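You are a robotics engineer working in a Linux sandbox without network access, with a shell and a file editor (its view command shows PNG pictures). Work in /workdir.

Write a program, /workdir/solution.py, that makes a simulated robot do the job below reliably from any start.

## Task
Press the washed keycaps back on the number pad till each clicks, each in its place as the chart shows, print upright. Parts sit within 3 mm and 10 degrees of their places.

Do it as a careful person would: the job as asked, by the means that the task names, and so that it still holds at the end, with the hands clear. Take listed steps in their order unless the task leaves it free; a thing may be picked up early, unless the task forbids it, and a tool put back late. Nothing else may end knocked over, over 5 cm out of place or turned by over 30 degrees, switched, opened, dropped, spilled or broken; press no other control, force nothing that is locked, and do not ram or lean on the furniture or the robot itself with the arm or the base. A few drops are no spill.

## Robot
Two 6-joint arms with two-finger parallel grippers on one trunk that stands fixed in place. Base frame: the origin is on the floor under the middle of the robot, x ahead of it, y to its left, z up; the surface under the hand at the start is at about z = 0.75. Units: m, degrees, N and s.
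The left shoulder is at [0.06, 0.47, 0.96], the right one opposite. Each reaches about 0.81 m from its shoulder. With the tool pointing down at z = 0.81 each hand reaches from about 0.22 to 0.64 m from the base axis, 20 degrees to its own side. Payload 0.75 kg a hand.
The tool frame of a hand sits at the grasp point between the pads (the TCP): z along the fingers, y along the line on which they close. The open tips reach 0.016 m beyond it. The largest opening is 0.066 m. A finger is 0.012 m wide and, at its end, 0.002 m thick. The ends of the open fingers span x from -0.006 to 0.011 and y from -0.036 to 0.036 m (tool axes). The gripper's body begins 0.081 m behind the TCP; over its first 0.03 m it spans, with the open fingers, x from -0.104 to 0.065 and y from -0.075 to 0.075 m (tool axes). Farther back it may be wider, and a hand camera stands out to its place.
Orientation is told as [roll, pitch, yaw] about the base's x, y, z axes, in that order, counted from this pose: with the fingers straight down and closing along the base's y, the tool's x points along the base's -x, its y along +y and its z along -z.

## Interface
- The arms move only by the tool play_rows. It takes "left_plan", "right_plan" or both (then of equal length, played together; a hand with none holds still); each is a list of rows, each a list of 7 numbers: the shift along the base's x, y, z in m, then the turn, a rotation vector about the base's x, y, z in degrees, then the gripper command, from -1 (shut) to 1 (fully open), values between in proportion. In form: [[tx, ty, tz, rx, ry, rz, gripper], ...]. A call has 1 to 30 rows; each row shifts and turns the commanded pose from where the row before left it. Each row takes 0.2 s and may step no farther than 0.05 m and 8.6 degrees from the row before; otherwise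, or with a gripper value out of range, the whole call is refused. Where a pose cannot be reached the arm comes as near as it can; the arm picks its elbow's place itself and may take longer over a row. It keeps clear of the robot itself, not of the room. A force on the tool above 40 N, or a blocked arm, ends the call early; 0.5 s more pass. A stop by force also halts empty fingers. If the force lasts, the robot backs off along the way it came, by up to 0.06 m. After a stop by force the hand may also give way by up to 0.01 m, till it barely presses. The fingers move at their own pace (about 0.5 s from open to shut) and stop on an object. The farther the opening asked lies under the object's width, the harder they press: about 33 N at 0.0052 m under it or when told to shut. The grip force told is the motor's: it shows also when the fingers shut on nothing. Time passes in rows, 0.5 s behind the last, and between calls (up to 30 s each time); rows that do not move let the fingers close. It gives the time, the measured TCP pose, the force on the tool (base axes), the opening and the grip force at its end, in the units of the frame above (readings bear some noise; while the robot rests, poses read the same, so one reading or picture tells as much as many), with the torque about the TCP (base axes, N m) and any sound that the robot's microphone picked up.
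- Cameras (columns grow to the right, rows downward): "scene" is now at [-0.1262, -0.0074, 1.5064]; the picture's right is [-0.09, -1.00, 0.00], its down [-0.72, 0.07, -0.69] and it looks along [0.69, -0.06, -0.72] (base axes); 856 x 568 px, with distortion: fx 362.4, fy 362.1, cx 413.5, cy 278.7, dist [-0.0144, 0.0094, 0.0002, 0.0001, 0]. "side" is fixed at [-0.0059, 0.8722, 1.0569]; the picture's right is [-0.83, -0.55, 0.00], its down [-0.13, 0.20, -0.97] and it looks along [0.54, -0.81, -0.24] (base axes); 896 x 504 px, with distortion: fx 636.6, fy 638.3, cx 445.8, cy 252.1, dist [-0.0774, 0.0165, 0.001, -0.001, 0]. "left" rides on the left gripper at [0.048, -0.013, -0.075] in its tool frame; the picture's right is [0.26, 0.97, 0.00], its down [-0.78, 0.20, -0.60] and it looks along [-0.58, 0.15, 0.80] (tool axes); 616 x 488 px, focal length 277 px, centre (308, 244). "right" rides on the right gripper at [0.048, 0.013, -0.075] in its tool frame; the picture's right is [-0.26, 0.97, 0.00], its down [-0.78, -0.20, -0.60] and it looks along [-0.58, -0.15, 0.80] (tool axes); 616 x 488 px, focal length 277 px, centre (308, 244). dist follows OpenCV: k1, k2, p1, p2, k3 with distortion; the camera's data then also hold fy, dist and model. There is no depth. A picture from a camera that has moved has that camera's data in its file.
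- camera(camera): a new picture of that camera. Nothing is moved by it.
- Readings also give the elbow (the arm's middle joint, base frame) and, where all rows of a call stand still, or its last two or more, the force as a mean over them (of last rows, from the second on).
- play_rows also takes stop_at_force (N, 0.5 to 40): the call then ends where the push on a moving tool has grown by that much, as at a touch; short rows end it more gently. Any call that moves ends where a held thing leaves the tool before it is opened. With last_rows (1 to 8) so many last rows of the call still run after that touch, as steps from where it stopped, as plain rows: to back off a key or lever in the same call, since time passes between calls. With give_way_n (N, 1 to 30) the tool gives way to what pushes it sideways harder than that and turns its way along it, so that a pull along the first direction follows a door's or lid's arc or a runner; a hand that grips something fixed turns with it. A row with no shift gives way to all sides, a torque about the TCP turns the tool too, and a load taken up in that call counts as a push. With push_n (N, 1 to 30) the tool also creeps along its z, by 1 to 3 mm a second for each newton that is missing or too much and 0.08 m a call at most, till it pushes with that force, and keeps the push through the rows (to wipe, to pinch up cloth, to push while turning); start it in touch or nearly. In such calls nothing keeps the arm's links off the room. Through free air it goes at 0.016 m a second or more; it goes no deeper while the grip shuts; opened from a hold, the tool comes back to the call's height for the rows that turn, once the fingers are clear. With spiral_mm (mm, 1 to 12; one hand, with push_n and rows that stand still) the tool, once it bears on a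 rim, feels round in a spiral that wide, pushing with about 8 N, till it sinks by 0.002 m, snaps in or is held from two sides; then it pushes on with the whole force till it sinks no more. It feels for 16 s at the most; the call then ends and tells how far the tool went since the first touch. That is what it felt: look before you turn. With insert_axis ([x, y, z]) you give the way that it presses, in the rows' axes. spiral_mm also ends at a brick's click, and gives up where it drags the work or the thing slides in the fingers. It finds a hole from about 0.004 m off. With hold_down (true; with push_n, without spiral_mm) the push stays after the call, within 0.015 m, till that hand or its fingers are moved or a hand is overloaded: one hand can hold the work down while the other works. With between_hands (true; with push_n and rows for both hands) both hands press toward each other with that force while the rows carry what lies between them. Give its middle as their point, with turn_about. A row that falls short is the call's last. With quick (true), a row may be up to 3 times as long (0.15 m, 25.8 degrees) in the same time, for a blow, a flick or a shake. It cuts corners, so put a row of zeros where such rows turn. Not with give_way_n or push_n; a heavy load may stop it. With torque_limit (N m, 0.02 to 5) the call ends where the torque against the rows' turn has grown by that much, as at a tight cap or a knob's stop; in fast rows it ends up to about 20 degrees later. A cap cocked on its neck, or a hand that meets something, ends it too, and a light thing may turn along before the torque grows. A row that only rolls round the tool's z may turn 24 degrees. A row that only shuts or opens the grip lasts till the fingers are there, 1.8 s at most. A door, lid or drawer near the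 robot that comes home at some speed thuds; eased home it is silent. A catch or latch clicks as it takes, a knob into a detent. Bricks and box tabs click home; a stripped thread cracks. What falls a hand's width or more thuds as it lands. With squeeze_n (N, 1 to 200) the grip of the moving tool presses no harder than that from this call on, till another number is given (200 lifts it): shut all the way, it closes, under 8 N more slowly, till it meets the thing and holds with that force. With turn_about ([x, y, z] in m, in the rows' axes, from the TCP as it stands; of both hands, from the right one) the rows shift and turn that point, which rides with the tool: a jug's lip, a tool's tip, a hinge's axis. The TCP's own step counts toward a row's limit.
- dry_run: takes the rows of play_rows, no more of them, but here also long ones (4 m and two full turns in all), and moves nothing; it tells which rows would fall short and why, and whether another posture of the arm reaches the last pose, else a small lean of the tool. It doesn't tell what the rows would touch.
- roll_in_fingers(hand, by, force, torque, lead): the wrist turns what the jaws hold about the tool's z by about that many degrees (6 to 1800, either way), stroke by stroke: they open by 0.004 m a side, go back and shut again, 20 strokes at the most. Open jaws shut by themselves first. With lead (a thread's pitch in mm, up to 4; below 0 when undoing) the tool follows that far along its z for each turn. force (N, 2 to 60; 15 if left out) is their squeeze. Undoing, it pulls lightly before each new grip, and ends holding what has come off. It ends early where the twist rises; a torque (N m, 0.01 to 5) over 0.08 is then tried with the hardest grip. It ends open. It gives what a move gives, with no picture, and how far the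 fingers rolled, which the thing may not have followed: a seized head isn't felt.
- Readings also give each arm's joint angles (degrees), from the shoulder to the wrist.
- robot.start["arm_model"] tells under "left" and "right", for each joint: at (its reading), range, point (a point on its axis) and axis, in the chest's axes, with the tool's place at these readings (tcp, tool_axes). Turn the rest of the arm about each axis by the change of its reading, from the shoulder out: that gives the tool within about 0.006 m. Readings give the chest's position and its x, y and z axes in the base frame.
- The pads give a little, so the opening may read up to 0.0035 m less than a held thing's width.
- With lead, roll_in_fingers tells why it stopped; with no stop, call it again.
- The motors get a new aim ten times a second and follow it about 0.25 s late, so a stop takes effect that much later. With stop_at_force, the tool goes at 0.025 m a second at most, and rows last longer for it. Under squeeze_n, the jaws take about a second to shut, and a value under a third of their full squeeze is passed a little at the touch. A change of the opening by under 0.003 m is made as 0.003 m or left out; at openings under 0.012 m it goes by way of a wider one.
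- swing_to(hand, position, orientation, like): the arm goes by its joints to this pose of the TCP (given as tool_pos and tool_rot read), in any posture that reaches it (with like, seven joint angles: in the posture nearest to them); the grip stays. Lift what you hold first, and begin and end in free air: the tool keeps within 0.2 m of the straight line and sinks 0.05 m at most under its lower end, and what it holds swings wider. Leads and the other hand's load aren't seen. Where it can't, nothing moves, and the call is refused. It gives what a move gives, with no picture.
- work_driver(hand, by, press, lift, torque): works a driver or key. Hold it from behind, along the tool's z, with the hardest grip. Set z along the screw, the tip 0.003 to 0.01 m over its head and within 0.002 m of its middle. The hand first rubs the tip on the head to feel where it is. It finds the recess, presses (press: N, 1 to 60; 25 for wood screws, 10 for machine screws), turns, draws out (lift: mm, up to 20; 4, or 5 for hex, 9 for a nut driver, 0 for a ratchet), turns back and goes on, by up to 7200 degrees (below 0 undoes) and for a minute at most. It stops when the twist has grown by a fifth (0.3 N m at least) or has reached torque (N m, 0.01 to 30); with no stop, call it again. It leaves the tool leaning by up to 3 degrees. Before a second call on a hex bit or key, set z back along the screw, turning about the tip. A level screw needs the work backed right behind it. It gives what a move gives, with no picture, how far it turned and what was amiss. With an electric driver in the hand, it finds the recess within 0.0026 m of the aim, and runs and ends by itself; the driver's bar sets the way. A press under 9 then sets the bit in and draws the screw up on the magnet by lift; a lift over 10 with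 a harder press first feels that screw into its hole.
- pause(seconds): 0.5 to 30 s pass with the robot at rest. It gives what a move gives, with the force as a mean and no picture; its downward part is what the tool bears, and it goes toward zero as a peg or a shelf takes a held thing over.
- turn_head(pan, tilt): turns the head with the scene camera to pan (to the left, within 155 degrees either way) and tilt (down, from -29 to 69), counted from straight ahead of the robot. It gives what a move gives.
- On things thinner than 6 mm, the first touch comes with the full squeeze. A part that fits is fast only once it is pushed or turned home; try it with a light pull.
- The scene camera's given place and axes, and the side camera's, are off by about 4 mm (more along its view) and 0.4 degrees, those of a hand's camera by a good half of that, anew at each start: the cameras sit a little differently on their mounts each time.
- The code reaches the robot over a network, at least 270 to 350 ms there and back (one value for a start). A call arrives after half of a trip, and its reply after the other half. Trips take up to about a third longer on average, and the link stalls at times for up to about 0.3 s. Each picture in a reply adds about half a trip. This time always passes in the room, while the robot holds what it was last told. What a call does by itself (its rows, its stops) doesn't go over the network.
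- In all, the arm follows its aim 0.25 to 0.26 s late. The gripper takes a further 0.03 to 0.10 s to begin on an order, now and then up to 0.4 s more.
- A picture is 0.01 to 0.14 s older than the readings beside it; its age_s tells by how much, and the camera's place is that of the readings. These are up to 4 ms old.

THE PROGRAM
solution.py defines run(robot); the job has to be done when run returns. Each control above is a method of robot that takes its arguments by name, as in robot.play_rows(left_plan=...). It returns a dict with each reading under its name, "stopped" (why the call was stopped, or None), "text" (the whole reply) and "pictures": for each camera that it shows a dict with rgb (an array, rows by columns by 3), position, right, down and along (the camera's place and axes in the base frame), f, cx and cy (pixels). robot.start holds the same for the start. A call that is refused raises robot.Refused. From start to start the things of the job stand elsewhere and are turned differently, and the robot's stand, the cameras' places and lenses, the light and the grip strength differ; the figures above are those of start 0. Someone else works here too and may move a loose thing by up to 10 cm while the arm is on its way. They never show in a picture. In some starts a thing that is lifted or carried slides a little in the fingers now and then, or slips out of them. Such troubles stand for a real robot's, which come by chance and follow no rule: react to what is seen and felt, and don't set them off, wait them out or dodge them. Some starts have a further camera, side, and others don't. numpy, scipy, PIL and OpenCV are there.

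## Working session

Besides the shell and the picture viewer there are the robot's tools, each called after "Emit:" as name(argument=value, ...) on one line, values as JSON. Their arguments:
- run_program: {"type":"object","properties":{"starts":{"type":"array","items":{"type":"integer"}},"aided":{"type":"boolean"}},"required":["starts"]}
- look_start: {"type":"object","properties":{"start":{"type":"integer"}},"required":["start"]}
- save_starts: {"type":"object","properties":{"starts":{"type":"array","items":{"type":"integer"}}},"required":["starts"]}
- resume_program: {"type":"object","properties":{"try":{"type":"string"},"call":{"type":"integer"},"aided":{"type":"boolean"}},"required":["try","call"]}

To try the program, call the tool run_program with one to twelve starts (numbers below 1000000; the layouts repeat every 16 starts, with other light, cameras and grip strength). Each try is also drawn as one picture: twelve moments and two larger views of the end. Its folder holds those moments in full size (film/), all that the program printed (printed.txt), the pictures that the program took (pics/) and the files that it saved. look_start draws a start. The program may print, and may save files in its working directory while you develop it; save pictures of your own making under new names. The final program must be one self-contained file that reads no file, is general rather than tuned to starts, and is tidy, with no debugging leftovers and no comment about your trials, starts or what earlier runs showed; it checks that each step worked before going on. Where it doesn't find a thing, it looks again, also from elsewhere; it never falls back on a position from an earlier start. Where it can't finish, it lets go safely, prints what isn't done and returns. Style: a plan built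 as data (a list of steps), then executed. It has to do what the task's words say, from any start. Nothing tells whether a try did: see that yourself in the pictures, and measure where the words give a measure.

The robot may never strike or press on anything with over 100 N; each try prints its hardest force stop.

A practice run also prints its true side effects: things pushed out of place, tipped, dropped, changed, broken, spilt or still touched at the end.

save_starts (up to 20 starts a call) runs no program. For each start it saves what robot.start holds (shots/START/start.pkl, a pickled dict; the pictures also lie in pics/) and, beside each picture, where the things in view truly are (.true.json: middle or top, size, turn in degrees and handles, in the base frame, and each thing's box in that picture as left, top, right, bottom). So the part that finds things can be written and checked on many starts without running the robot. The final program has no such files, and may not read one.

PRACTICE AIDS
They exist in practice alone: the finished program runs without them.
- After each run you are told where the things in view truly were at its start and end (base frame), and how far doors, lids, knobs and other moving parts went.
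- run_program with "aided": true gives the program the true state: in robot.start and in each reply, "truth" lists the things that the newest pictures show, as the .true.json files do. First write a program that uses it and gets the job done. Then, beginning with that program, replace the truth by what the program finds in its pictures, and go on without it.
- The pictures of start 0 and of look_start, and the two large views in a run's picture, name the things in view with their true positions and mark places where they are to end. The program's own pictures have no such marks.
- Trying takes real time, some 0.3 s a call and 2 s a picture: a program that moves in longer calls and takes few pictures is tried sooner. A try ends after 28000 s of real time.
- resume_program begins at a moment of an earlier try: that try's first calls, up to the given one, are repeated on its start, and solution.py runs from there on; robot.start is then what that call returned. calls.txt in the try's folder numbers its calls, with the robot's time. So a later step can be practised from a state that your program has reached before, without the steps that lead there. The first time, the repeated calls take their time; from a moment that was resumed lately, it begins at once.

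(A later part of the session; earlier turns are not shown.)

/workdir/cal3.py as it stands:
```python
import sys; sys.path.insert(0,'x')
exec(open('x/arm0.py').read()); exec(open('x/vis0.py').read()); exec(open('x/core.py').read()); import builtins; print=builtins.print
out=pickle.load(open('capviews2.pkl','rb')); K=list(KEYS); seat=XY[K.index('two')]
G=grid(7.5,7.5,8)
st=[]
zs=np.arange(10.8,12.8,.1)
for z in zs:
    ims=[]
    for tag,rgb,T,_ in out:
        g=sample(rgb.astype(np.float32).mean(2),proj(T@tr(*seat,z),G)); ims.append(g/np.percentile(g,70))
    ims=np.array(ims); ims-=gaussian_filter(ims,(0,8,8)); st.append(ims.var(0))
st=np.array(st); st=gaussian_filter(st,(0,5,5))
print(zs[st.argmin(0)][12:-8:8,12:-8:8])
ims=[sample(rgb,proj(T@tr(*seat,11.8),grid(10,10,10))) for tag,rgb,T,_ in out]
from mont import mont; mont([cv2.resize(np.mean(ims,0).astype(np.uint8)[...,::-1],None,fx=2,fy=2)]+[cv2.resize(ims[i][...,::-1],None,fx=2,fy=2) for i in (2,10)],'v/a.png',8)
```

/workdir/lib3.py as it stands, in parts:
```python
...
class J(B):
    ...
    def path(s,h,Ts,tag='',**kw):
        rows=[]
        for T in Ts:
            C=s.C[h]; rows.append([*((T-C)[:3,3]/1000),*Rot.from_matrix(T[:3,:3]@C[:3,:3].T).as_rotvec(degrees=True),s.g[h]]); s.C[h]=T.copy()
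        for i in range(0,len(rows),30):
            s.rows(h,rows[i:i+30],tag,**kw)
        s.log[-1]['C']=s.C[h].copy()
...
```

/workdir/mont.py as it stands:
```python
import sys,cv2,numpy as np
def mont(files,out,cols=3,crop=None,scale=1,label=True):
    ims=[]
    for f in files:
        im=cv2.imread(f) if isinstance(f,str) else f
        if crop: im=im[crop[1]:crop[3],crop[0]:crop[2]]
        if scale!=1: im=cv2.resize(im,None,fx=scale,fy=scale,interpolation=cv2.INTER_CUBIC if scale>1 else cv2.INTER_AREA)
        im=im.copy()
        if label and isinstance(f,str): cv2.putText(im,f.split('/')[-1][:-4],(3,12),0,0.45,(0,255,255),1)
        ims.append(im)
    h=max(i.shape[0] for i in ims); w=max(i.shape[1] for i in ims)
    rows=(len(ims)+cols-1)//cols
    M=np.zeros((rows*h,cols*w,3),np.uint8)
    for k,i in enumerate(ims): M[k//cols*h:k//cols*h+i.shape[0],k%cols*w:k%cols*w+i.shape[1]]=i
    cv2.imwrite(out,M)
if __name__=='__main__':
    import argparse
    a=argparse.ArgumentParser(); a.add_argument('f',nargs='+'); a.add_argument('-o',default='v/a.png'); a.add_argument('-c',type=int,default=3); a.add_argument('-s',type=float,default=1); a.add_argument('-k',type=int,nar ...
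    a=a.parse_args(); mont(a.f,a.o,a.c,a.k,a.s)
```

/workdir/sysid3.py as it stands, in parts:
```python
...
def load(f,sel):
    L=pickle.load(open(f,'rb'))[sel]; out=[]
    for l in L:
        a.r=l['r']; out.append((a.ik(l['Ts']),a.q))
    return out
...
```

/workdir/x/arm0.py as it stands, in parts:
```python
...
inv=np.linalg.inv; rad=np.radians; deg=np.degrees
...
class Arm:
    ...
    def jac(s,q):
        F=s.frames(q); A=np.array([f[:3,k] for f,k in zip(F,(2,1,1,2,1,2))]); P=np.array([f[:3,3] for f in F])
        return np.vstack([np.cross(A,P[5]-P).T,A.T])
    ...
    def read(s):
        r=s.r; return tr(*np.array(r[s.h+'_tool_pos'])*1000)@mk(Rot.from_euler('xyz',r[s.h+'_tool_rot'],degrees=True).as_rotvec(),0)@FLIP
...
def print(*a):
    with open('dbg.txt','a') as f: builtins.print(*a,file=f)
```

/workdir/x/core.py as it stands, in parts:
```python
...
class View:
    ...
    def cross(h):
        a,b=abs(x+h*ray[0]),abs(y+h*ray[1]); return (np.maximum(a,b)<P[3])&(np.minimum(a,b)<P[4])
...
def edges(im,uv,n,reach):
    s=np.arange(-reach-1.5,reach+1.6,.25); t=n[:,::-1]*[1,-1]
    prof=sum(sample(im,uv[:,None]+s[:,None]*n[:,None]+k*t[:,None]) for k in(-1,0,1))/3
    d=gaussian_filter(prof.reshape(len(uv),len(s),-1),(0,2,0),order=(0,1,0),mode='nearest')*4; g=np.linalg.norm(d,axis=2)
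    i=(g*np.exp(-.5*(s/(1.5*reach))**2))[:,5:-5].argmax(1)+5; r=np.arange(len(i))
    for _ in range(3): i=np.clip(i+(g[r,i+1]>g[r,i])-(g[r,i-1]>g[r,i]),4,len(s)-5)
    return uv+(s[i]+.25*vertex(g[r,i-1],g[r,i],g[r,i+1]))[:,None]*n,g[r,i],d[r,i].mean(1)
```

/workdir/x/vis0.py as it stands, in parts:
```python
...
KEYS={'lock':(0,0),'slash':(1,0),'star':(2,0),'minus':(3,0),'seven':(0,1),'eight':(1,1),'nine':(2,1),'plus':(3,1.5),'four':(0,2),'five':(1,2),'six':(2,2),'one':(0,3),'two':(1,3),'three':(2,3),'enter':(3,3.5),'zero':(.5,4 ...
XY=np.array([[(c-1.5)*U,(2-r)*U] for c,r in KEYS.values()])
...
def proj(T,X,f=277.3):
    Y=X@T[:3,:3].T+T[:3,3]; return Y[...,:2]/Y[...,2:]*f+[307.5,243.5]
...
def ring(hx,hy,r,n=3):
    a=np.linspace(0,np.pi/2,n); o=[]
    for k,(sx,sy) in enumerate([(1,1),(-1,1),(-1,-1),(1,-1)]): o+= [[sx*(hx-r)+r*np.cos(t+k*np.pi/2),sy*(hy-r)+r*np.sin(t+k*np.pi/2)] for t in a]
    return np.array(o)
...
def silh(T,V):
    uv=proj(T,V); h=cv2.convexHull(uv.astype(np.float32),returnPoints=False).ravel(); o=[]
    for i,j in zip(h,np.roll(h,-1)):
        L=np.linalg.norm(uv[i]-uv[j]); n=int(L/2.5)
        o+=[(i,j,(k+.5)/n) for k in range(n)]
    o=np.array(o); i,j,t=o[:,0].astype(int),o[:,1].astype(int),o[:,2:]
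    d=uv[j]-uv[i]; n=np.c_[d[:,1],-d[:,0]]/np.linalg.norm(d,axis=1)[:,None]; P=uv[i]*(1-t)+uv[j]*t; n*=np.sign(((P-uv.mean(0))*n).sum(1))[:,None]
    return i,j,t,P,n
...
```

```bash
cd /workdir; sed -i 's/np.arange(10.8,12.8,.1)/np.arange(12.0,14,.05)/; s/seat,11.8/seat,12.95/' cal3.py; OMP_NUM_THREADS=1 python3 cal3.py
```

```text
[[12.2  13.1  13.1  13.1  13.1  13.15 13.   12.45 12.   12.   12.   12.   12.  ]
 [13.05 13.15 13.15 13.15 13.15 13.15 13.2  13.   12.6  12.55 12.55 12.4  12.  ]
 [13.1  13.15 13.15 13.15 13.2  13.2  13.2  13.2  13.05 12.65 12.7  12.5  12.  ]
 [12.65 13.15 13.15 13.2  13.2  13.2  13.2  13.2  13.25 13.1  12.5  12.5  12.  ]
 [12.35 13.15 13.2  13.2  13.2  13.2  13.2  13.2  13.35 13.55 12.35 12.5  12.  ]
 [12.9  13.15 13.2  13.2  13.2  13.15 13.15 13.2  13.3  12.65 12.65 12.5  12.  ]
 [13.15 13.15 13.15 13.15 13.15 13.15 13.15 13.2  13.25 13.2  12.7  12.55 12.  ]
 [13.15 13.15 13.15 13.15 13.15 13.15 13.2  13.2  13.15 13.1  13.   12.6  12.  ]
 [13.1  13.15 13.15 13.15 13.15 13.15 13.15 13.15 13.1  13.15 13.15 13.05 12.35]
 [13.15 13.15 13.15 13.15 13.15 13.15 13.2  13.15 13.15 13.2  13.2  13.15 12.95]
 [13.15 13.15 13.2  13.2  13.15 13.15 13.2  13.2  13.2  13.2  13.2  13.2  13.1 ]
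 [13.15 13.15 13.15 13.2  13.15 13.15 13.2  13.2  13.2  13.2  13.2  13.2  13.1 ]
 [13.   13.1  13.15 13.15 13.15 13.15 13.15 13.15 13.15 13.15 13.15 13.1  12.85]]
```

View /workdir/v/a.png

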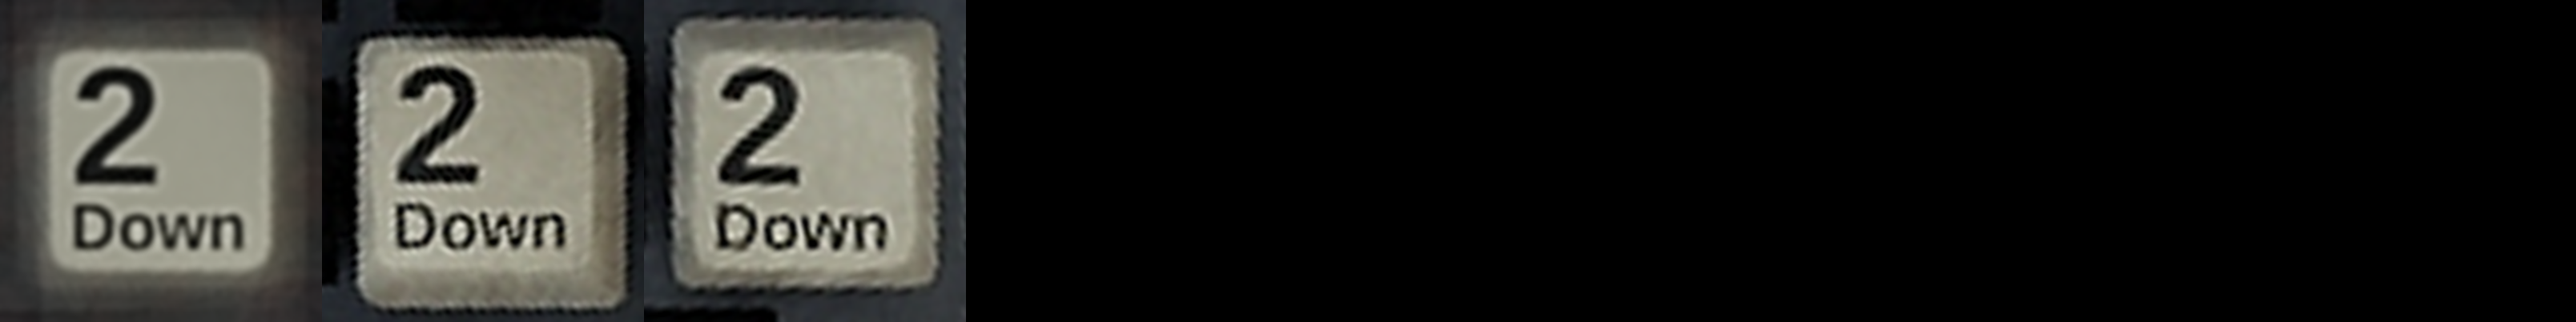

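```bash
cd /workdir; cat > cal4.py <<'E'
import sys; sys.path.insert(0,'x')
exec(open('x/arm0.py').read()); exec(open('x/vis0.py').read()); exec(open('x/core.py').read()); import builtins; print=builtins.print
out=pickle.load(open('capviews2.pkl','rb')); K=list(KEYS); seat=XY[K.index('two')]
# rings: (half, depth, r)
p=np.array([6.5,1.2, 7.1,.7,1.5, 8.6,6.5,1.2, 9.0,12.3,1.0, .1]);p0=p.copy()
def VV(p): return np.vstack([np.c_[ring(a,a,r,4),np.full(16,-d)] for a,d,r in [(p[0],0,p[1]),p[2:5],p[5:8],p[8:11]]])+[*seat,13.18]
for reach in(3,2,1.5,1.5):
    obs=[]
    for tag,rgb,T,_ in out:
        i,j,t,P,n=silh(T,VV(p)); m,g,sg=edges(rgb.astype(np.float32),P,n,reach); ok=g>8; obs.append((T,i[ok],j[ok],t[ok],m[ok],n[ok]))
    def f(p):
        W=VV(p); return np.concatenate([((proj(T,W[i]*(1-t)+W[j]*t)-m)*n).sum(1)+p[11] for T,i,j,t,m,n in obs]+[(p-p0)*.2,[(p[8]-9.025)*3]])
    r=least_squares(f,p,loss='cauchy',f_scale=.3); p=r.x; print(p,np.median(np.abs(r.fun)).round(3))
print(np.sqrt(np.diag(inv(r.jac.T@r.jac)))*.2)
from mont import mont
ims=[]
for (tag,rgb,T,_),(T,i,j,t,m,n) in zip(out,obs):
    if tag not in('0 25','90 25','0 0','45 25','180 25','-90 25'): continue
    c=proj(T,np.array([[*seat,7]]))[0].astype(int); S=4; im=cv2.resize(rgb[c[1]-40:c[1]+40,c[0]-40:c[0]+40,::-1],None,fx=S,fy=S,interpolation=cv2.INTER_CUBIC)
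    for q in proj(T,VV(p)): cv2.circle(im,tuple(np.round((q-c+40+.5)*S-.5).astype(int)),1,(0,255,0),-1)
    ims.append(im)
mont(ims,'v/a.png',3)
E
OMP_NUM_THREADS=1 python3 cal4.py
```

```text
[ 6.44  1.2   7.22  0.88  1.76  8.64  6.49  1.1   9.01 12.36  1.1   0.14] 0.074
[ 6.45  1.2   7.24  0.89  1.73  8.65  6.54  1.11  9.02 12.36  1.12  0.12] 0.076
[ 6.45  1.2   7.24  0.89  1.72  8.65  6.55  1.11  9.02 12.36  1.12  0.12] 0.076
[ 6.45  1.2   7.24  0.89  1.72  8.66  6.56  1.11  9.02 12.36  1.12  0.12] 0.076
[0.07 1.   0.05 0.06 0.11 0.05 0.09 0.08 0.05 0.02 0.09 0.12]
```

View /workdir/v/a.png

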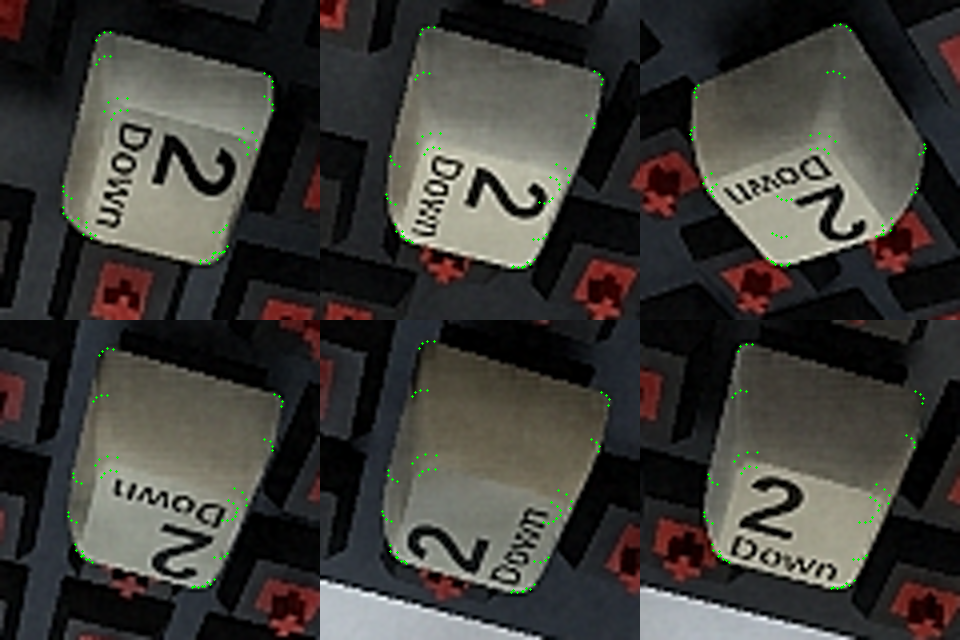

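```bash
cd /workdir; python3 mont.py shots/{0,1,2,3,4,5,6,7,8,9,10,11}/pics/*scene.png -c 4 -k 190 110 660 400 -s 0.95 -o v/a.png; python3 - <<'E'
import json,glob,numpy as np
for s in range(16):
    f=glob.glob(f'shots/{s}/pics/*scene.true.json')[0]; d=json.load(open(f))
    if s==0: print(str(d)[:900])
    d=d if isinstance(d,list) else d.get('things',d)
    p=[t for t in d if 'pad' in t['name']][0]; c=np.array(p['centre'][:2])*1000
    caps=np.array([t['centre'][:2] for t in d if 'keycap' in t['name']])*1000
    L=np.linalg.norm(caps-[60,470],axis=1);R=np.linalg.norm(caps-[60,-470],axis=1)
    print(s,c,p['yaw'],'padL/R',np.linalg.norm(c-[60,470]).round(),np.linalg.norm(c-[60,-470]).round(),'far caps',np.sort(np.minimum(L,R))[-4:].round(),'near',np.minimum(L,R).min().round())
E
```

```text
{'time_s': 0.0, 'things': [{'name': 'number pad', 'centre': [0.454, 0.139, 0.758], 'size': [0.092, 0.119, 0.017], 'yaw': -14.0, 'tilt': 0, 'foot_top_z': [0.75, 0.767], 'box': [308, 304, 364, 339]}, {'name': 'lock keycap', 'centre': [0.465, 0.353, 0.76], 'size': [0.018, 0.018, 0.012], 'yaw': -102.0, 'tilt': 0, 'foot_top_z': [0.754, 0.766], 'box': [248, 319, 257, 328]}, {'name': 'slash keycap', 'centre': [0.386, -0.116, 0.76], 'size': [0.018, 0.018, 0.012], 'yaw': -88.0, 'tilt': 0, 'foot_top_z': [0.754, 0.766], 'box': [434, 331, 443, 340]}, {'name': 'star keycap', 'centre': [0.523, 0.482, 0.76], 'size': [0.018, 0.018, 0.012], 'yaw': -101.0, 'tilt': 0, 'foot_top_z': [0.754, 0.766], 'box': [203, 306, 213, 314]}, {'name': 'minus keycap', 'centre': [0.445, -0.112, 0.76], 'size': [0.018, 0.018, 0.012], 'yaw': -17.0, 'tilt': 0, 'foot_top_z': [0.754, 0.766], 'box': [430, 313, 438, 321]}, {'name':
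0 [454. 139.] -14.0 padL/R 515.0 725.0 far caps [483. 504. 526. 531.] near 348.0
1 [455.  -9.] -21.0 padL/R 621.0 607.0 far caps [469. 470. 478. 494.] near 341.0
2 [444. 182.] -161.0 padL/R 480.0 757.0 far caps [501. 522. 542. 549.] near 348.0
3 [567. 150.] -53.0 padL/R 600.0 801.0 far caps [573. 594. 614. 621.] near 438.0
4 [539. 185.] -5.0 padL/R 557.0 811.0 far caps [572. 591. 609. 625.] near 385.0
5 [439.  25.] 78.0 padL/R 585.0 623.0 far caps [483. 485. 507. 535.] near 371.0
6 [485. 102.] 57.0 padL/R 562.0 713.0 far caps [521. 547. 560. 571.] near 382.0
7 [544. 131.] 171.0 padL/R 591.0 772.0 far caps [575. 607. 611. 628.] near 421.0
8 [432.   3.] 150.0 padL/R 597.0 602.0 far caps [477. 477. 500. 528.] near 348.0
9 [425.   8.] 31.0 padL/R 589.0 601.0 far caps [483. 485. 507. 535.] near 368.0
10 [506. 138.] 140.0 padL/R 556.0 754.0 far caps [557. 559. 594. 597.] near 394.0
11 [ 489. -100.] -107.0 padL/R 713.0 567.0 far caps [528. 536. 542. 558.] near 408.0
12 [ 487. -155.] -99.0 padL/R 757.0 531.0 far caps [537. 542. 543. 574.] near 409.0
13 [499. 157.] -170.0 padL/R 539.0 765.0 far caps [519. 527. 533. 535.] near 398.0
14 [474. 140.] 12.0 padL/R 529.0 737.0 far caps [533. 534. 549. 561.] near 389.0
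15 [553. 203.] -98.0 padL/R 561.0 834.0 far caps [563. 580. 584. 600.] near 434.0
```

View /workdir/v/a.png

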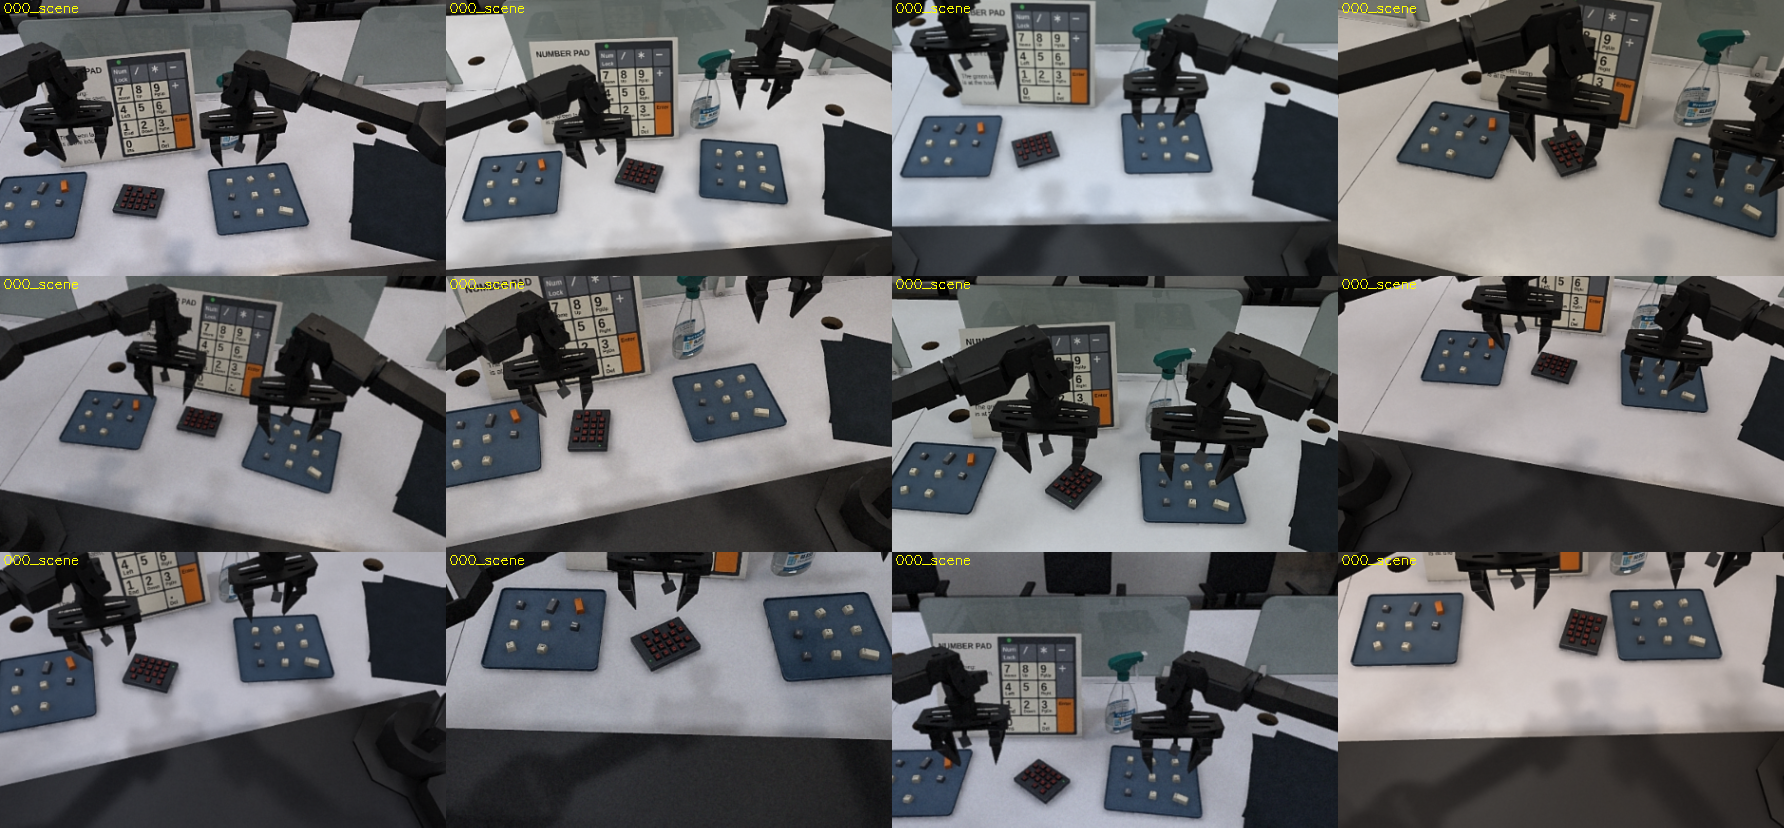

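```bash
cd /workdir; ls runs/018_start0/film; python3 mont.py shots/0/pics/*side.png $(ls runs/018_start0/film/*.png | sed -n '3p;6p;9p') -c 2 -o v/a.png
```

```text
00_43s.png
01_54s.png
02_66s.png
03_91s.png
04_105s.png
05_119s.png
06_132s.png
07_150s.png
08_168s.png
09_204s.png
10_229s.png
11_243s.png
```

View /workdir/v/a.png

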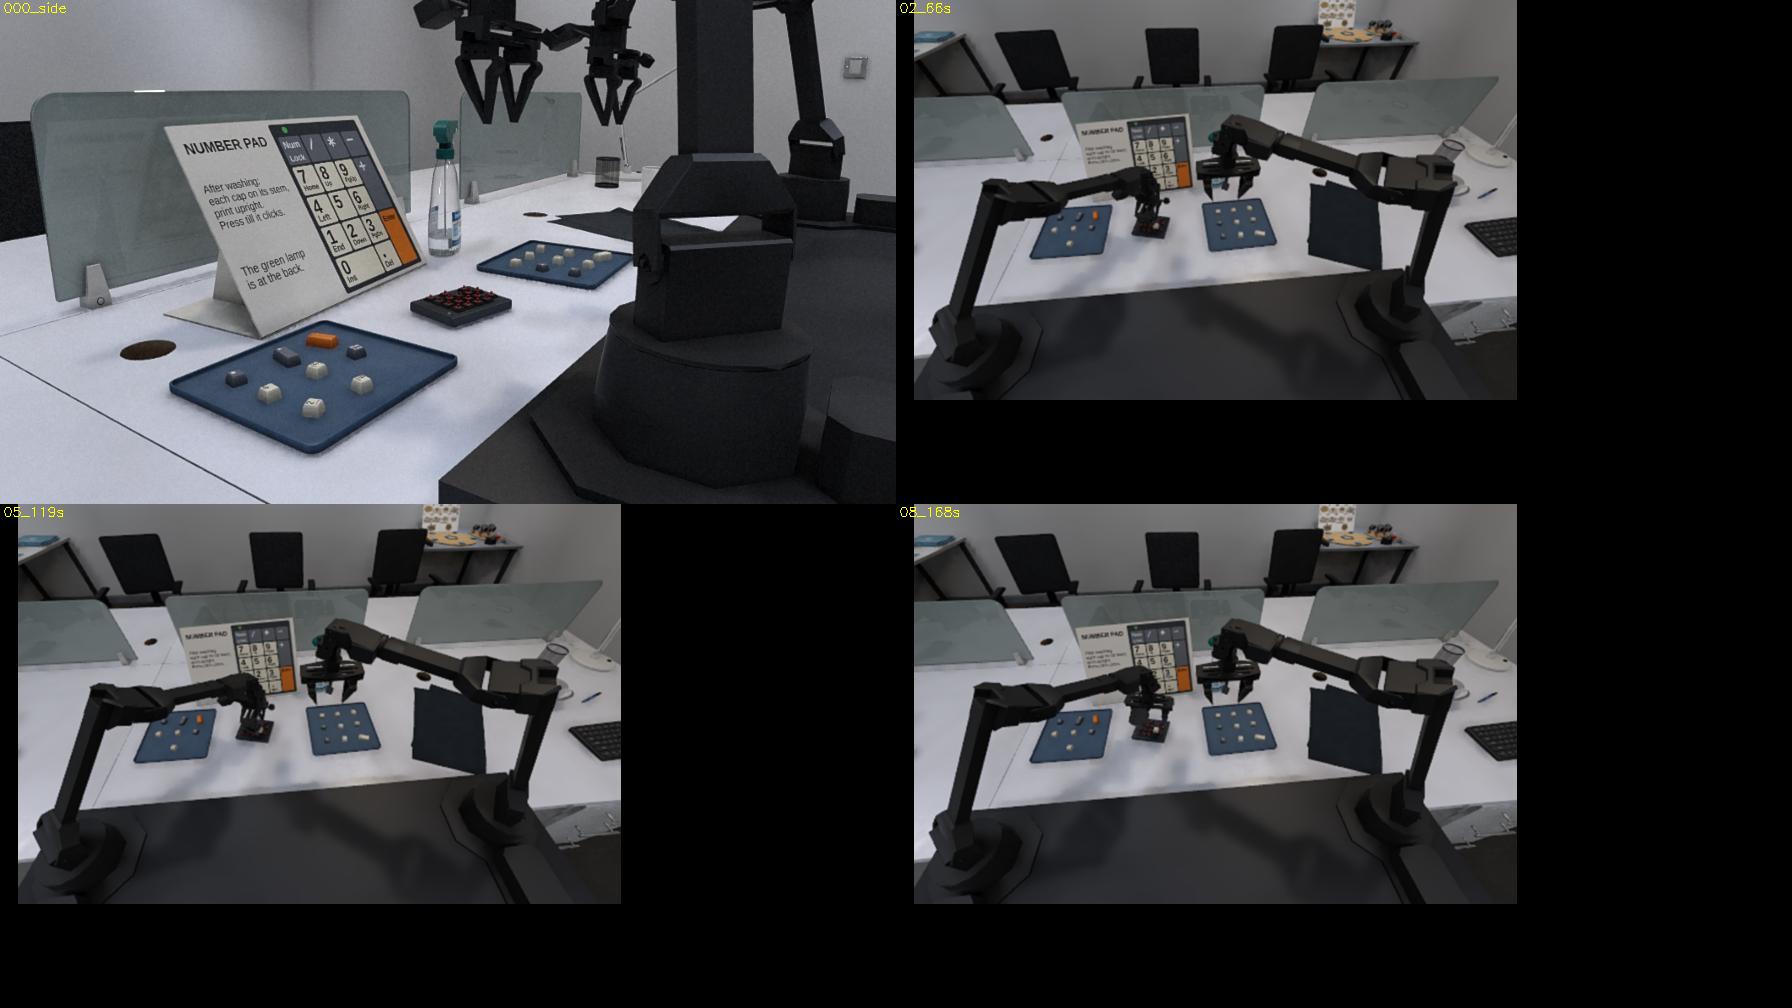

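```bash
cd /workdir; mkdir -p s; cat > s/geo.py <<'E'

# ---------------------------------------------------------------- poses (4 x 4 matrices, mm)

def turn(axis, angle):
    """Turn about a coordinate axis by an angle, or an array of angles, in radians."""
    angle = np.asarray(angle, float)
    pose = np.zeros(angle.shape + (4, 4))
    i, j = (axis + 1) % 3, (axis + 2) % 3
    pose[..., axis, axis] = pose[..., 3, 3] = 1
    pose[..., i, i] = pose[..., j, j] = np.cos(angle)
    pose[..., j, i] = np.sin(angle)
    pose[..., i, j] = -np.sin(angle)
    return pose


def roll(degrees):
    return turn(0, np.radians(degrees))


def pitch(degrees):
    return turn(1, np.radians(degrees))


def yaw(degrees):
    return turn(2, np.radians(degrees))


def shift(x, y, z):
    pose = np.eye(4)
    pose[:3, 3] = x, y, z
    return pose


def from_vector(vector):
    """Pose from a rotation vector in degrees followed by a shift."""
    pose = shift(*vector[3:])
    pose[:3, :3] = Rotation.from_rotvec(vector[:3], degrees=True).as_matrix()
    return pose


def to_vector(pose):
    return np.r_[Rotation.from_matrix(pose[:3, :3]).as_rotvec(degrees=True), pose[:3, 3]]


def carry(pose, points):
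    return points @ pose[:3, :3].T + pose[:3, 3]


def heading(pose):
    return np.degrees(np.arctan2(pose[1, 0], pose[0, 0]))


def angle_between(a, b):
    return np.degrees(np.arccos(np.clip(np.sum(a * b, -1), -1, 1)))


def levelled(pose, z):
    return shift(*pose[:2, 3], z) @ yaw(heading(pose))


def box(xs, ys, zs):
    return np.array(list(itertools.product(xs, ys, zs)), float)

E
cat > s/head.py <<'E'
import base64
import itertools
import zlib

import cv2
import numpy as np
from numpy.linalg import inv, norm
from scipy.ndimage import gaussian_filter
from scipy.spatial.transform import Rotation
E
python3 - <<'E'
import pickle
L=pickle.load(open('runs/003_start0/log.pkl','rb'))
print(type(L),len(L)); 
for e in L[:400]:
    if e.get('kind')=='pic': print(e['c'],e['tag'],[round(x,3) for x in e['pic']['position']],[round(x,2) for x in e['pic']['along']],len(e.get('truth') or []))
E
```

```text
<class 'list'> 139
left s [np.float64(0.41), np.float64(0.141), np.float64(0.894)] [np.float64(0.59), np.float64(0.01), np.float64(-0.8)] 16
left s [np.float64(0.413), np.float64(0.141), np.float64(0.894)] [np.float64(0.6), np.float64(0.01), np.float64(-0.8)] 16
left s [np.float64(0.411), np.float64(0.143), np.float64(0.89)] [np.float64(0.59), np.float64(0.01), np.float64(-0.81)] 16
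left s [np.float64(0.412), np.float64(0.142), np.float64(0.892)] [np.float64(0.59), np.float64(0.01), np.float64(-0.81)] 16
left s [np.float64(0.412), np.float64(0.142), np.float64(0.892)] [np.float64(0.59), np.float64(0.01), np.float64(-0.81)] 16
left s [np.float64(0.414), np.float64(0.141), np.float64(0.894)] [np.float64(0.6), np.float64(0.01), np.float64(-0.8)] 16
left s [np.float64(0.414), np.float64(0.141), np.float64(0.894)] [np.float64(0.6), np.float64(0.01), np.float64(-0.8)] 16
left s [np.float64(0.413), np.float64(0.142), np.float64(0.892)] [np.float64(0.59), np.float64(0.01), np.float64(-0.8)] 16
left s [np.float64(0.412), np.float64(0.142), np.float64(0.891)] [np.float64(0.59), np.float64(0.01), np.float64(-0.81)] 16
left s [np.float64(0.412), np.float64(0.144), np.float64(0.889)] [np.float64(0.59), np.float64(0.01), np.float64(-0.81)] 16
left s [np.float64(0.412), np.float64(0.144), np.float64(0.889)] [np.float64(0.59), np.float64(0.01), np.float64(-0.81)] 16
left s [np.float64(0.412), np.float64(0.144), np.float64(0.89)] [np.float64(0.59), np.float64(0.01), np.float64(-0.81)] 16
left s [np.float64(0.412), np.float64(0.143), np.float64(0.89)] [np.float64(0.59), np.float64(0.01), np.float64(-0.81)] 16
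left s [np.float64(0.411), np.float64(0.143), np.float64(0.891)] [np.float64(0.59), np.float64(0.01), np.float64(-0.81)] 16
left s [np.float64(0.411), np.float64(0.143), np.float64(0.891)] [np.float64(0.59), np.float64(0.01), np.float64(-0.81)] 16
left s [np.float64(0.412), np.float64(0.143), np.float64(0.892)] [np.float64(0.59), np.float64(0.01), np.float64(-0.81)] 16
left pad [np.float64(0.416), np.float64(0.138), np.float64(0.926)] [np.float64(0.6), np.float64(0.01), np.float64(-0.8)] 16
left pad [np.float64(0.392), np.float64(0.144), np.float64(0.887)] [np.float64(0.83), np.float64(-0.05), np.float64(-0.55)] 16
left pad [np.float64(0.428), np.float64(0.103), np.float64(0.895)] [np.float64(0.42), np.float64(0.43), np.float64(-0.8)] 16
left pad [np.float64(0.465), np.float64(0.088), np.float64(0.895)] [np.float64(-0.01), np.float64(0.59), np.float64(-0.8)] 16
left pad [np.float64(0.433), np.float64(0.174), np.float64(0.894)] [np.float64(0.41), np.float64(-0.42), np.float64(-0.81)] 16
left pad [np.float64(0.463), np.float64(0.19), np.float64(0.892)] [np.float64(-0.0), np.float64(-0.6), np.float64(-0.8)] 16
left pad [np.float64(0.456), np.float64(0.16), np.float64(0.909)] [np.float64(0.09), np.float64(-0.29), np.float64(-0.95)] 16
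left pad [np.float64(0.442), np.float64(0.13), np.float64(0.906)] [np.float64(0.3), np.float64(0.09), np.float64(-0.95)] 16
left lock [np.float64(0.427), np.float64(0.343), np.float64(0.869)] [np.float64(0.58), np.float64(0.15), np.float64(-0.8)] 16
left star [np.float64(0.486), np.float64(0.468), np.float64(0.869)] [np.float64(0.57), np.float64(0.15), np.float64(-0.8)] 16
left nine [np.float64(0.368), np.float64(0.401), np.float64(0.871)] [np.float64(0.58), np.float64(0.16), np.float64(-0.8)] 16
left plus [np.float64(0.486), np.float64(0.399), np.float64(0.87)] [np.float64(0.58), np.float64(0.15), np.float64(-0.8)] 16
left five [np.float64(0.433), np.float64(0.472), np.float64(0.87)] [np.float64(0.57), np.float64(0.15), np.float64(-0.81)] 16
left two [np.float64(0.372), np.float64(0.469), np.float64(0.873)] [np.float64(0.59), np.float64(0.16), np.float64(-0.79)] 16
left three [np.float64(0.431), np.float64(0.404), np.float64(0.87)] [np.float64(0.58), np.float64(0.15), np.float64(-0.8)] 16
left enter [np.float64(0.488), np.float64(0.339), np.float64(0.87)] [np.float64(0.58), np.float64(0.16), np.float64(-0.8)] 16
right slash [np.float64(0.348), np.float64(-0.106), np.float64(0.868)] [np.float64(0.57), np.float64(-0.15), np.float64(-0.8)] 16
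right minus [np.float64(0.409), np.float64(-0.1), np.float64(0.87)] [np.float64(0.58), np.float64(-0.15), np.float64(-0.8)] 16
right seven [np.float64(0.351), np.float64(-0.167), np.float64(0.871)] [np.float64(0.58), np.float64(-0.15), np.float64(-0.8)] 16
right eight [np.float64(0.47), np.float64(-0.223), np.float64(0.871)] [np.float64(0.58), np.float64(-0.15), np.float64(-0.8)] 16
right four [np.float64(0.408), np.float64(-0.161), np.float64(0.87)] [np.float64(0.58), np.float64(-0.15), np.float64(-0.8)] 16
right six [np.float64(0.412), np.float64(-0.225), np.float64(0.872)] [np.float64(0.58), np.float64(-0.15), np.float64(-0.8)] 16
right one [np.float64(0.465), np.float64(-0.159), np.float64(0.871)] [np.float64(0.58), np.float64(-0.16), np.float64(-0.8)] 16
right zero [np.float64(0.355), np.float64(-0.232), np.float64(0.87)] [np.float64(0.58), np.float64(-0.15), np.float64(-0.8)] 16
right dot [np.float64(0.469), np.float64(-0.096), np.float64(0.87)] [np.float64(0.58), np.float64(-0.15), np.float64(-0.8)] 16
```

```bash
cd /workdir; cat > s/parts.py <<'E'

# ---------------------------------------------------------------- the pad and its caps

# The chart: column, row (from the lamp's end), width and height of each key, in keys.
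CHART = {
    'lock': (0, 0, 1, 1), 'slash': (1, 0, 1, 1), 'star': (2, 0, 1, 1), 'minus': (3, 0, 1, 1),
    'seven': (0, 1, 1, 1), 'eight': (1, 1, 1, 1), 'nine': (2, 1, 1, 1), 'plus': (3, 1.5, 1, 2),
    'four': (0, 2, 1, 1), 'five': (1, 2, 1, 1), 'six': (2, 2, 1, 1),
    'one': (0, 3, 1, 1), 'two': (1, 3, 1, 1), 'three': (2, 3, 1, 1), 'enter': (3, 3.5, 1, 2),
    'zero': (0.5, 4, 2, 1), 'dot': (2, 4, 1, 1),
}
KEY_PITCH = 19.05

# A cap's frame lies in the middle of its top, with y towards the top of the print. Its profile
# is half width, depth under the top and corner radius.
CAP_PROFILE = [(6.45, 0, 1.2), (7.24, 0.89, 1.7), (8.66, 6.56, 1.1), (9.02, 12.36, 1.1)]
CAP_HEIGHT = 12.36

# The pad's frame lies in the middle of the keys, with y towards the lamp. Heights in that frame:
PAD_FOOT, CASE_TOP, STEM_FOOT, STEM_TOP, SEATED_TOP = -21.8, -4.8, 0.9, 4.4, 13.18
CASE = box((-45.75, 45.75), (-55.3, 63.3), (-6.3, PAD_FOOT))


def place(key, z=SEATED_TOP):
    """Where a key belongs, in the pad's frame."""
    column, row = CHART[key][:2]
    return shift((column - 1.5) * KEY_PITCH, (2 - row) * KEY_PITCH, z)


def stretch(key):
    """By how much a cap's half width and half height exceed those of a single key."""
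    return (np.array(CHART[key][2:]) - 1) * KEY_PITCH / 2


def cap_shape(key):
    points = []
    for half, depth, radius in CAP_PROFILE:
        for quarter, side in enumerate([(1, 1), (-1, 1), (-1, -1), (1, -1)]):
            for angle in np.radians(90 * quarter + np.array([0, 30, 60, 90])):
                corner = side * (half - radius + stretch(key))
                points.append([*(corner + radius * np.array([np.cos(angle), np.sin(angle)])), -depth])
    return np.array(points)


SHAPES = {key: cap_shape(key) for key in CHART}
E
cat > s/see.py <<'E'

# ---------------------------------------------------------------- measuring in pictures

FOCAL, CENTRE = 277.3, np.array([307.5, 243.5])
SCALE = 4  # pixels per mm of patterns


class View:
    """A picture of a hand camera, its pose, and the pixels that nothing hides."""

    def __init__(self, rgb, pose):
        self.rgb = rgb.astype(np.float32)
        self.grey = self.rgb.mean(2)
        self.red = self.rgb[..., 0] - self.rgb[..., 1:].mean(2)
        self.pose, self.to_camera = pose, inv(pose)
        self.free = np.pad(np.ones(np.subtract(self.grey.shape, 6), np.float32), 3)

    def project(self, pose, points):
        seen = carry(self.to_camera @ pose, points)
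        return seen[..., :2] / np.maximum(seen[..., 2:], 5) * FOCAL + CENTRE

    def on_plane(self, pixels, z):
        rays = np.concatenate([(pixels - CENTRE) / FOCAL, np.ones_like(pixels[..., :1])], -1) @ self.pose[:3, :3].T
        return self.pose[:3, 3] + rays * (z - self.pose[2, 3]) / np.minimum(rays[..., 2:], -0.05)

    def sharpness(self, pose):
        """Pixels per mm at a pose."""
        return FOCAL / max((self.to_camera @ pose)[2, 3], 5)

    def without(self, solids, margin=2):
        """The same view with the outlines of convex solids (pose, points) hidden."""
        view = copy.copy(self)
        view.free = self.free.copy()
        for pose, points in solids:
            hull = cv2.convexHull(np.round(self.project(pose, points)).astype(np.int32))
            cv2.fillConvexPoly(view.free, hull, 0)
            cv2.polylines(view.free, [hull], True, 0, 2 * margin)
        return view

    def shows(self, pixels):
        return sample(self.free, pixels, cv2.INTER_LINEAR) > 0.99


def sample(image, pixels, how=cv2.INTER_CUBIC):
    pixels = pixels.astype(np.float32)
    if pixels.ndim == 2:
        return sample(image, pixels[None], how)[0]
    return cv2.remap(image, pixels, None, how, borderMode=cv2.BORDER_REPLICATE)


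def grid(half_x, half_y, scale=SCALE):
    """Points of a level patch, in the order of a picture's pixels."""
    nx, ny = round(half_x * scale), round(half_y * scale)
    x, y = np.meshgrid(np.arange(-nx, nx + 1) / scale, np.arange(ny, -ny - 1, -1) / scale)
    return np.stack([x, y, 0 * x], -1)


def blur(image, sigma):
    return cv2.GaussianBlur(image, (0, 0), sigma) if sigma > 0.2 else image


def correlate(image, pattern, mask, grain=2.0):
    """Normalised correlation of a masked pattern with every part of an image."""
    mask = mask.astype(np.float32)
    count = mask.sum()
    pattern = ((pattern - (pattern * mask).sum() / count) * mask).astype(np.float32)
    image = image - image.mean()
    match, total, squares = (cv2.matchTemplate(a, b, cv2.TM_CCORR)
                             for a, b in [(image, pattern), (image, mask), (image * image, mask)])
    spread = np.maximum(squares - total ** 2 / count, 0) + grain ** 2 * count
    return match / np.sqrt(spread * (np.sum(pattern ** 2) + 1e-6))


def peak(scores, scale):
    """The best score and its offset from the middle, in mm."""
    i, j = np.unravel_index(scores[1:-1, 1:-1].argmax(), np.subtract(scores.shape, 2))
    p = scores[i:i + 3, j:j + 3]
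    mixed = (p[2, 2] + p[0, 0] - p[0, 2] - p[2, 0]) / 4
    bend = np.array([[p[1, 0] - 2 * p[1, 1] + p[1, 2], mixed], [mixed, p[0, 1] - 2 * p[1, 1] + p[2, 1]]])
    slope = np.array([p[1, 2] - p[1, 0], p[2, 1] - p[0, 1]]) / 2
    dx, dy = np.clip(-np.linalg.lstsq(bend, slope, rcond=None)[0], -1, 1)
    return p[1, 1], np.array([j + 1 + dx - (scores.shape[1] - 1) / 2, (scores.shape[0] - 1) / 2 - i - 1 - dy, 0]) / scale


def outline(view, pose, shape, spacing=2.5):
    """Points along the visible outline of a convex shape, with their pixels and outward normals."""
    corners = view.project(pose, shape)
    first = cv2.convexHull(corners.astype(np.float32), returnPoints=False).ravel()
    second = np.roll(first, -1)
    along = corners[second] - corners[first]
    lengths = np.minimum(norm(along, axis=1), 2000) + 1e-9
    ends = np.cumsum(lengths)
    marks = np.arange(0, ends[-1], spacing)
    side = np.searchsorted(ends, marks)
    share = ((ends[side] - marks) / lengths[side])[:, None]
    points = shape[first[side]] * share + shape[second[side]] * (1 - share)
    pixels = view.project(pose, points)
    normals = along[side, ::-1] * [1, -1] / lengths[side, None]
    normals *= np.sign(np.sum((pixels - corners.mean(0)) * normals, 1))[:, None]
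    seen = view.shows(pixels)
    return points[seen], pixels[seen], normals[seen]


def find_edges(image, pixels, normals, reach, sign=0):
    """The clearest edge within reach along each normal (sign 1: brighter outside) and its strength."""
    steps = np.arange(-reach - 1.5, reach + 1.6, 0.25)
    across = pixels[:, None] + steps[:, None] * normals[:, None]
    profiles = sum(sample(image, across + k * normals[:, None, ::-1] * [1, -1]) for k in (-1, 0, 1)) / 3
    slopes = 4 * gaussian_filter(profiles.reshape(len(pixels), len(steps), -1), (0, 2, 0), (0, 1, 0), mode='nearest')
    strength = sign * slopes.mean(2) if sign else norm(slopes, axis=2)
    rows = np.arange(len(pixels))
    best = (strength * np.exp(-0.5 * (steps / (1.5 * reach)) ** 2))[:, 5:-5].argmax(1) + 5
    for _ in range(3):
        before, here, after = (strength[rows, best + k] for k in (-1, 0, 1))
        best = np.clip(best + (after > here) - (before > here), 4, len(steps) - 5)
    before, here, after = (strength[rows, best + k] for k in (-1, 0, 1))
    offsets = steps[best] + 0.25 * np.clip((before - after) / (2 * (before - 2 * here + after) - 1e-9), -1, 1)
    return offsets, here


def adjust(view, pose, clues, prior, spread):
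    """The pose that best meets the clues and the prior. A clue (points, directions, pixels) says that
    the points show at the pixels as far as the directions go; these are scaled by 1 / error."""
    points, directions, pixels = (np.concatenate(part) for part in zip(*clues))
    weight = np.diag(1 / np.square(spread, dtype=float))
    for _ in range(4):
        relative = view.to_camera @ pose
        seen = carry(relative, points)
        depth = np.maximum(seen[:, 2:], 5)
        misses = np.sum((seen[:, :2] / depth * FOCAL + CENTRE - pixels) * directions, 1)
        pull = np.c_[directions, -np.sum(directions * seen[:, :2] / depth, 1)] * FOCAL / depth @ relative[:3, :3]
        slopes = np.c_[np.radians(np.cross(points, pull)), pull]
        trusted = slopes.T / (1 + (misses / 1.5) ** 2)
        step = np.linalg.solve(trusted @ slopes + weight, trusted @ misses + weight @ to_vector(inv(prior) @ pose))
        pose = pose @ from_vector(-step)
    return pose


def outline_clue(view, pose, shape, reach):
    """The edges found along a shape's outline, and the share of the outline that lies on one."""
    points, pixels, normals = outline(view, pose, shape)
    if len(points) < 8:
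        return (points, normals, pixels), 0.0
    offsets, strength = find_edges(view.rgb, pixels, normals, reach)
    trust = np.clip(strength / 15, 0, 1) / max(0.3, reach / 6)
    clue = points, normals * trust[:, None], pixels + (offsets - 0.12)[:, None] * normals
    return clue, np.mean((abs(offsets) < 0.8) & (strength > 3))
E
sed -i 's/^import itertools/import copy\nimport itertools/' s/head.py
cat > lib.py <<'E'
import pickle,sys,glob,json,os,time
for f in os.environ.get('PARTS','head geo parts see').split(): exec(compile(open(f's/{f}.py').read(),f's/{f}.py','exec'))
np.set_printoptions(suppress=True,linewidth=200,precision=2)
from mont import mont
def camT(p):
    R=np.array([p['right'],p['down'],p['along']]).T
    u,s,v=np.linalg.svd(R); T=np.eye(4); T[:3,:3]=u@v; T[:3,3]=np.array(p['position'])*1000; return T
E
cat > tpl0.py <<'E'
exec(open('lib.py').read())
L=pickle.load(open('runs/003_start0/log.pkl','rb')); out=[]; ims=[]
for e in L:
    if e.get('kind')!='pic' or e['tag'] not in CHART: continue
    k=e['tag']; v=View(e['pic']['rgb'],camT(e['pic']))
    import glob
    T=json.load(open(glob.glob('shots/0/pics/*scene.true.json')[0]))['things']; t=[t for t in T if t['name']==k+' keycap'][0]
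    P=shift(*np.array(t['centre'][:2])*1000,766.4)@yaw(t['yaw'])
    g=blur(np.log(v.rgb+10),1.); gx=cv2.Sobel(g,-1,1,0); gy=cv2.Sobel(g,-1,0,1); best=None
    for dz in(-8,-4,0,4,8):
      for dy in(-6,-3,0,3,6):
        Q=P@shift(0,0,dz)@yaw(dy); pts,px,n=outline(v,Q,SHAPES[k]); S=np.stack(np.meshgrid(np.arange(-40,41),np.arange(-40,41)),-1).reshape(-1,2)
        uv=px[None]+S[:,None]; sc=np.minimum(norm(sample(gx,uv,1)*n[None,:,:1]+sample(gy,uv,1)*n[None,:,1:],axis=2),.8).mean(1)
        if best is None or sc.max()>best[0]:
            c=v.project(Q,np.zeros((1,3))); Q=Q.copy(); Q[:3,3]=v.on_plane(c+S[sc.argmax()],Q[2,3])[0]; best=(sc.max(),Q)
    Q=Q0=best[1]
    for reach in(5,3,2,1.5,1.5):
        c,sh=outline_clue(v,Q,SHAPES[k],reach); Q=adjust(v,Q,[c],Q0,[4,4,10,10,10,10])
    print(k,round(best[0],2),round(sh,2),to_vector(inv(P)@Q)); out.append((k,v.rgb.astype(np.uint8),v.pose,Q))
    im=sample(v.rgb,v.project(Q,grid(*(11+stretch(k)),6))).clip(0,255).astype(np.uint8)[...,::-1]
    ims.append(im if CHART[k][2]==1 else np.rot90(im))
pickle.dump(out,open('tpl0.pkl','wb'))
ims.sort(key=lambda i:i.shape[0]); mont(ims,'v/a.png',9)
E
OMP_NUM_THREADS=1 python3 tpl0.py
```

```text
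lock 0.68 0.56 [  8.27  -9.96  -2.7   -2.69   9.11 -15.07]
star 0.71 0.99 [ 0.59 -0.85 -0.89  2.5  -0.62  1.9 ]
nine 0.8 1.0 [ 1.46 -0.95 -0.67  1.18  0.39  1.26]
plus 0.73 0.92 [-0.43  0.13 -0.95  1.84 -0.6   1.89]
five 0.8 1.0 [-0.13 -1.71 -0.62  1.7  -1.45  1.58]
two 0.8 1.0 [-0.53  0.68 -0.81  1.51 -1.86  1.66]
three 0.8 0.97 [ 0.75 -0.87 -0.7   1.04  1.08  1.42]
enter 0.8 1.0 [-1.93 -0.83 -0.72  0.06 -1.02  1.64]
slash 0.58 0.82 [-1.98  0.4  -1.51  8.21  4.62  0.46]
minus 0.66 0.96 [-0.41  2.87 -0.93  6.19 -5.65  0.88]
seven 0.8 0.94 [-2.18 -0.51 -0.84  6.12  5.5   0.54]
eight 0.8 1.0 [-2.09  0.56 -0.66  5.9   2.21  0.61]
four 0.8 0.99 [-1.84  0.19 -1.17  6.56  3.44  0.88]
six 0.8 1.0 [ 1.18  2.27 -0.79  3.51 -5.66 -0.17]
one 0.8 1.0 [-1.38  1.41 -0.88  7.1   0.68  0.91]Traceback (most recent call last):
  File "/workdir/tpl0.py", line 7, in <module>
    T=json.load(open(glob.glob('shots/0/pics/*scene.true.json')[0]))['things']; t=[t for t in T if t['name']==k+' keycap'][0]
                                                                                  ~~~~~~~~~~~~~~~~~~~~~~~~~~~~~~~~~~~~~~~~^^^
IndexError: list index out of range
```

```bash
cd /workdir; python3 - <<'E'
s=open('tpl0.py').read()
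s=s.replace("['things']; t=","['things']+[dict(name='zero keycap',centre=[.385,-.247],yaw=-109),dict(name='dot keycap',centre=[.497,-.112],yaw=-94)]; t=").replace("for dz in(-8,-4,0,4,8)","for dz in(0,2)").replace("arange(-40,41)","arange(-30,31)").replace("(-6,-3,0,3,6)","(-3,0,3)").replace("g=blur(np.log(v.rgb+10),1.);","P=P@shift(0,0,0); g=blur(np.log(v.rgb+10),1.);").replace("[4,4,10,10,10,10]","[2,2,5,5,5,2]").replace("S=np.stack(","S=np.stack(").replace(".8).mean(1)",".8).mean(1)-(.002*norm(S,axis=1) if k=='lock' else 0)")
open('tpl0.py','w').write(s)
E
OMP_NUM_THREADS=1 python3 tpl0.py | sed -n '1p;9p;16,17p'
```

```text
lock 0.66 0.86 [-1.69 -0.55 -0.58  0.4  -0.37  0.71]
slash 0.57 0.82 [-1.47  0.2  -1.54  8.16  4.49  0.62]
zero 0.8 0.98 [-1.11 -1.94 -2.06  4.94  4.59  1.25]
dot 0.8 1.0 [-2.34  0.06 -1.24  6.53  5.08  1.15]
```

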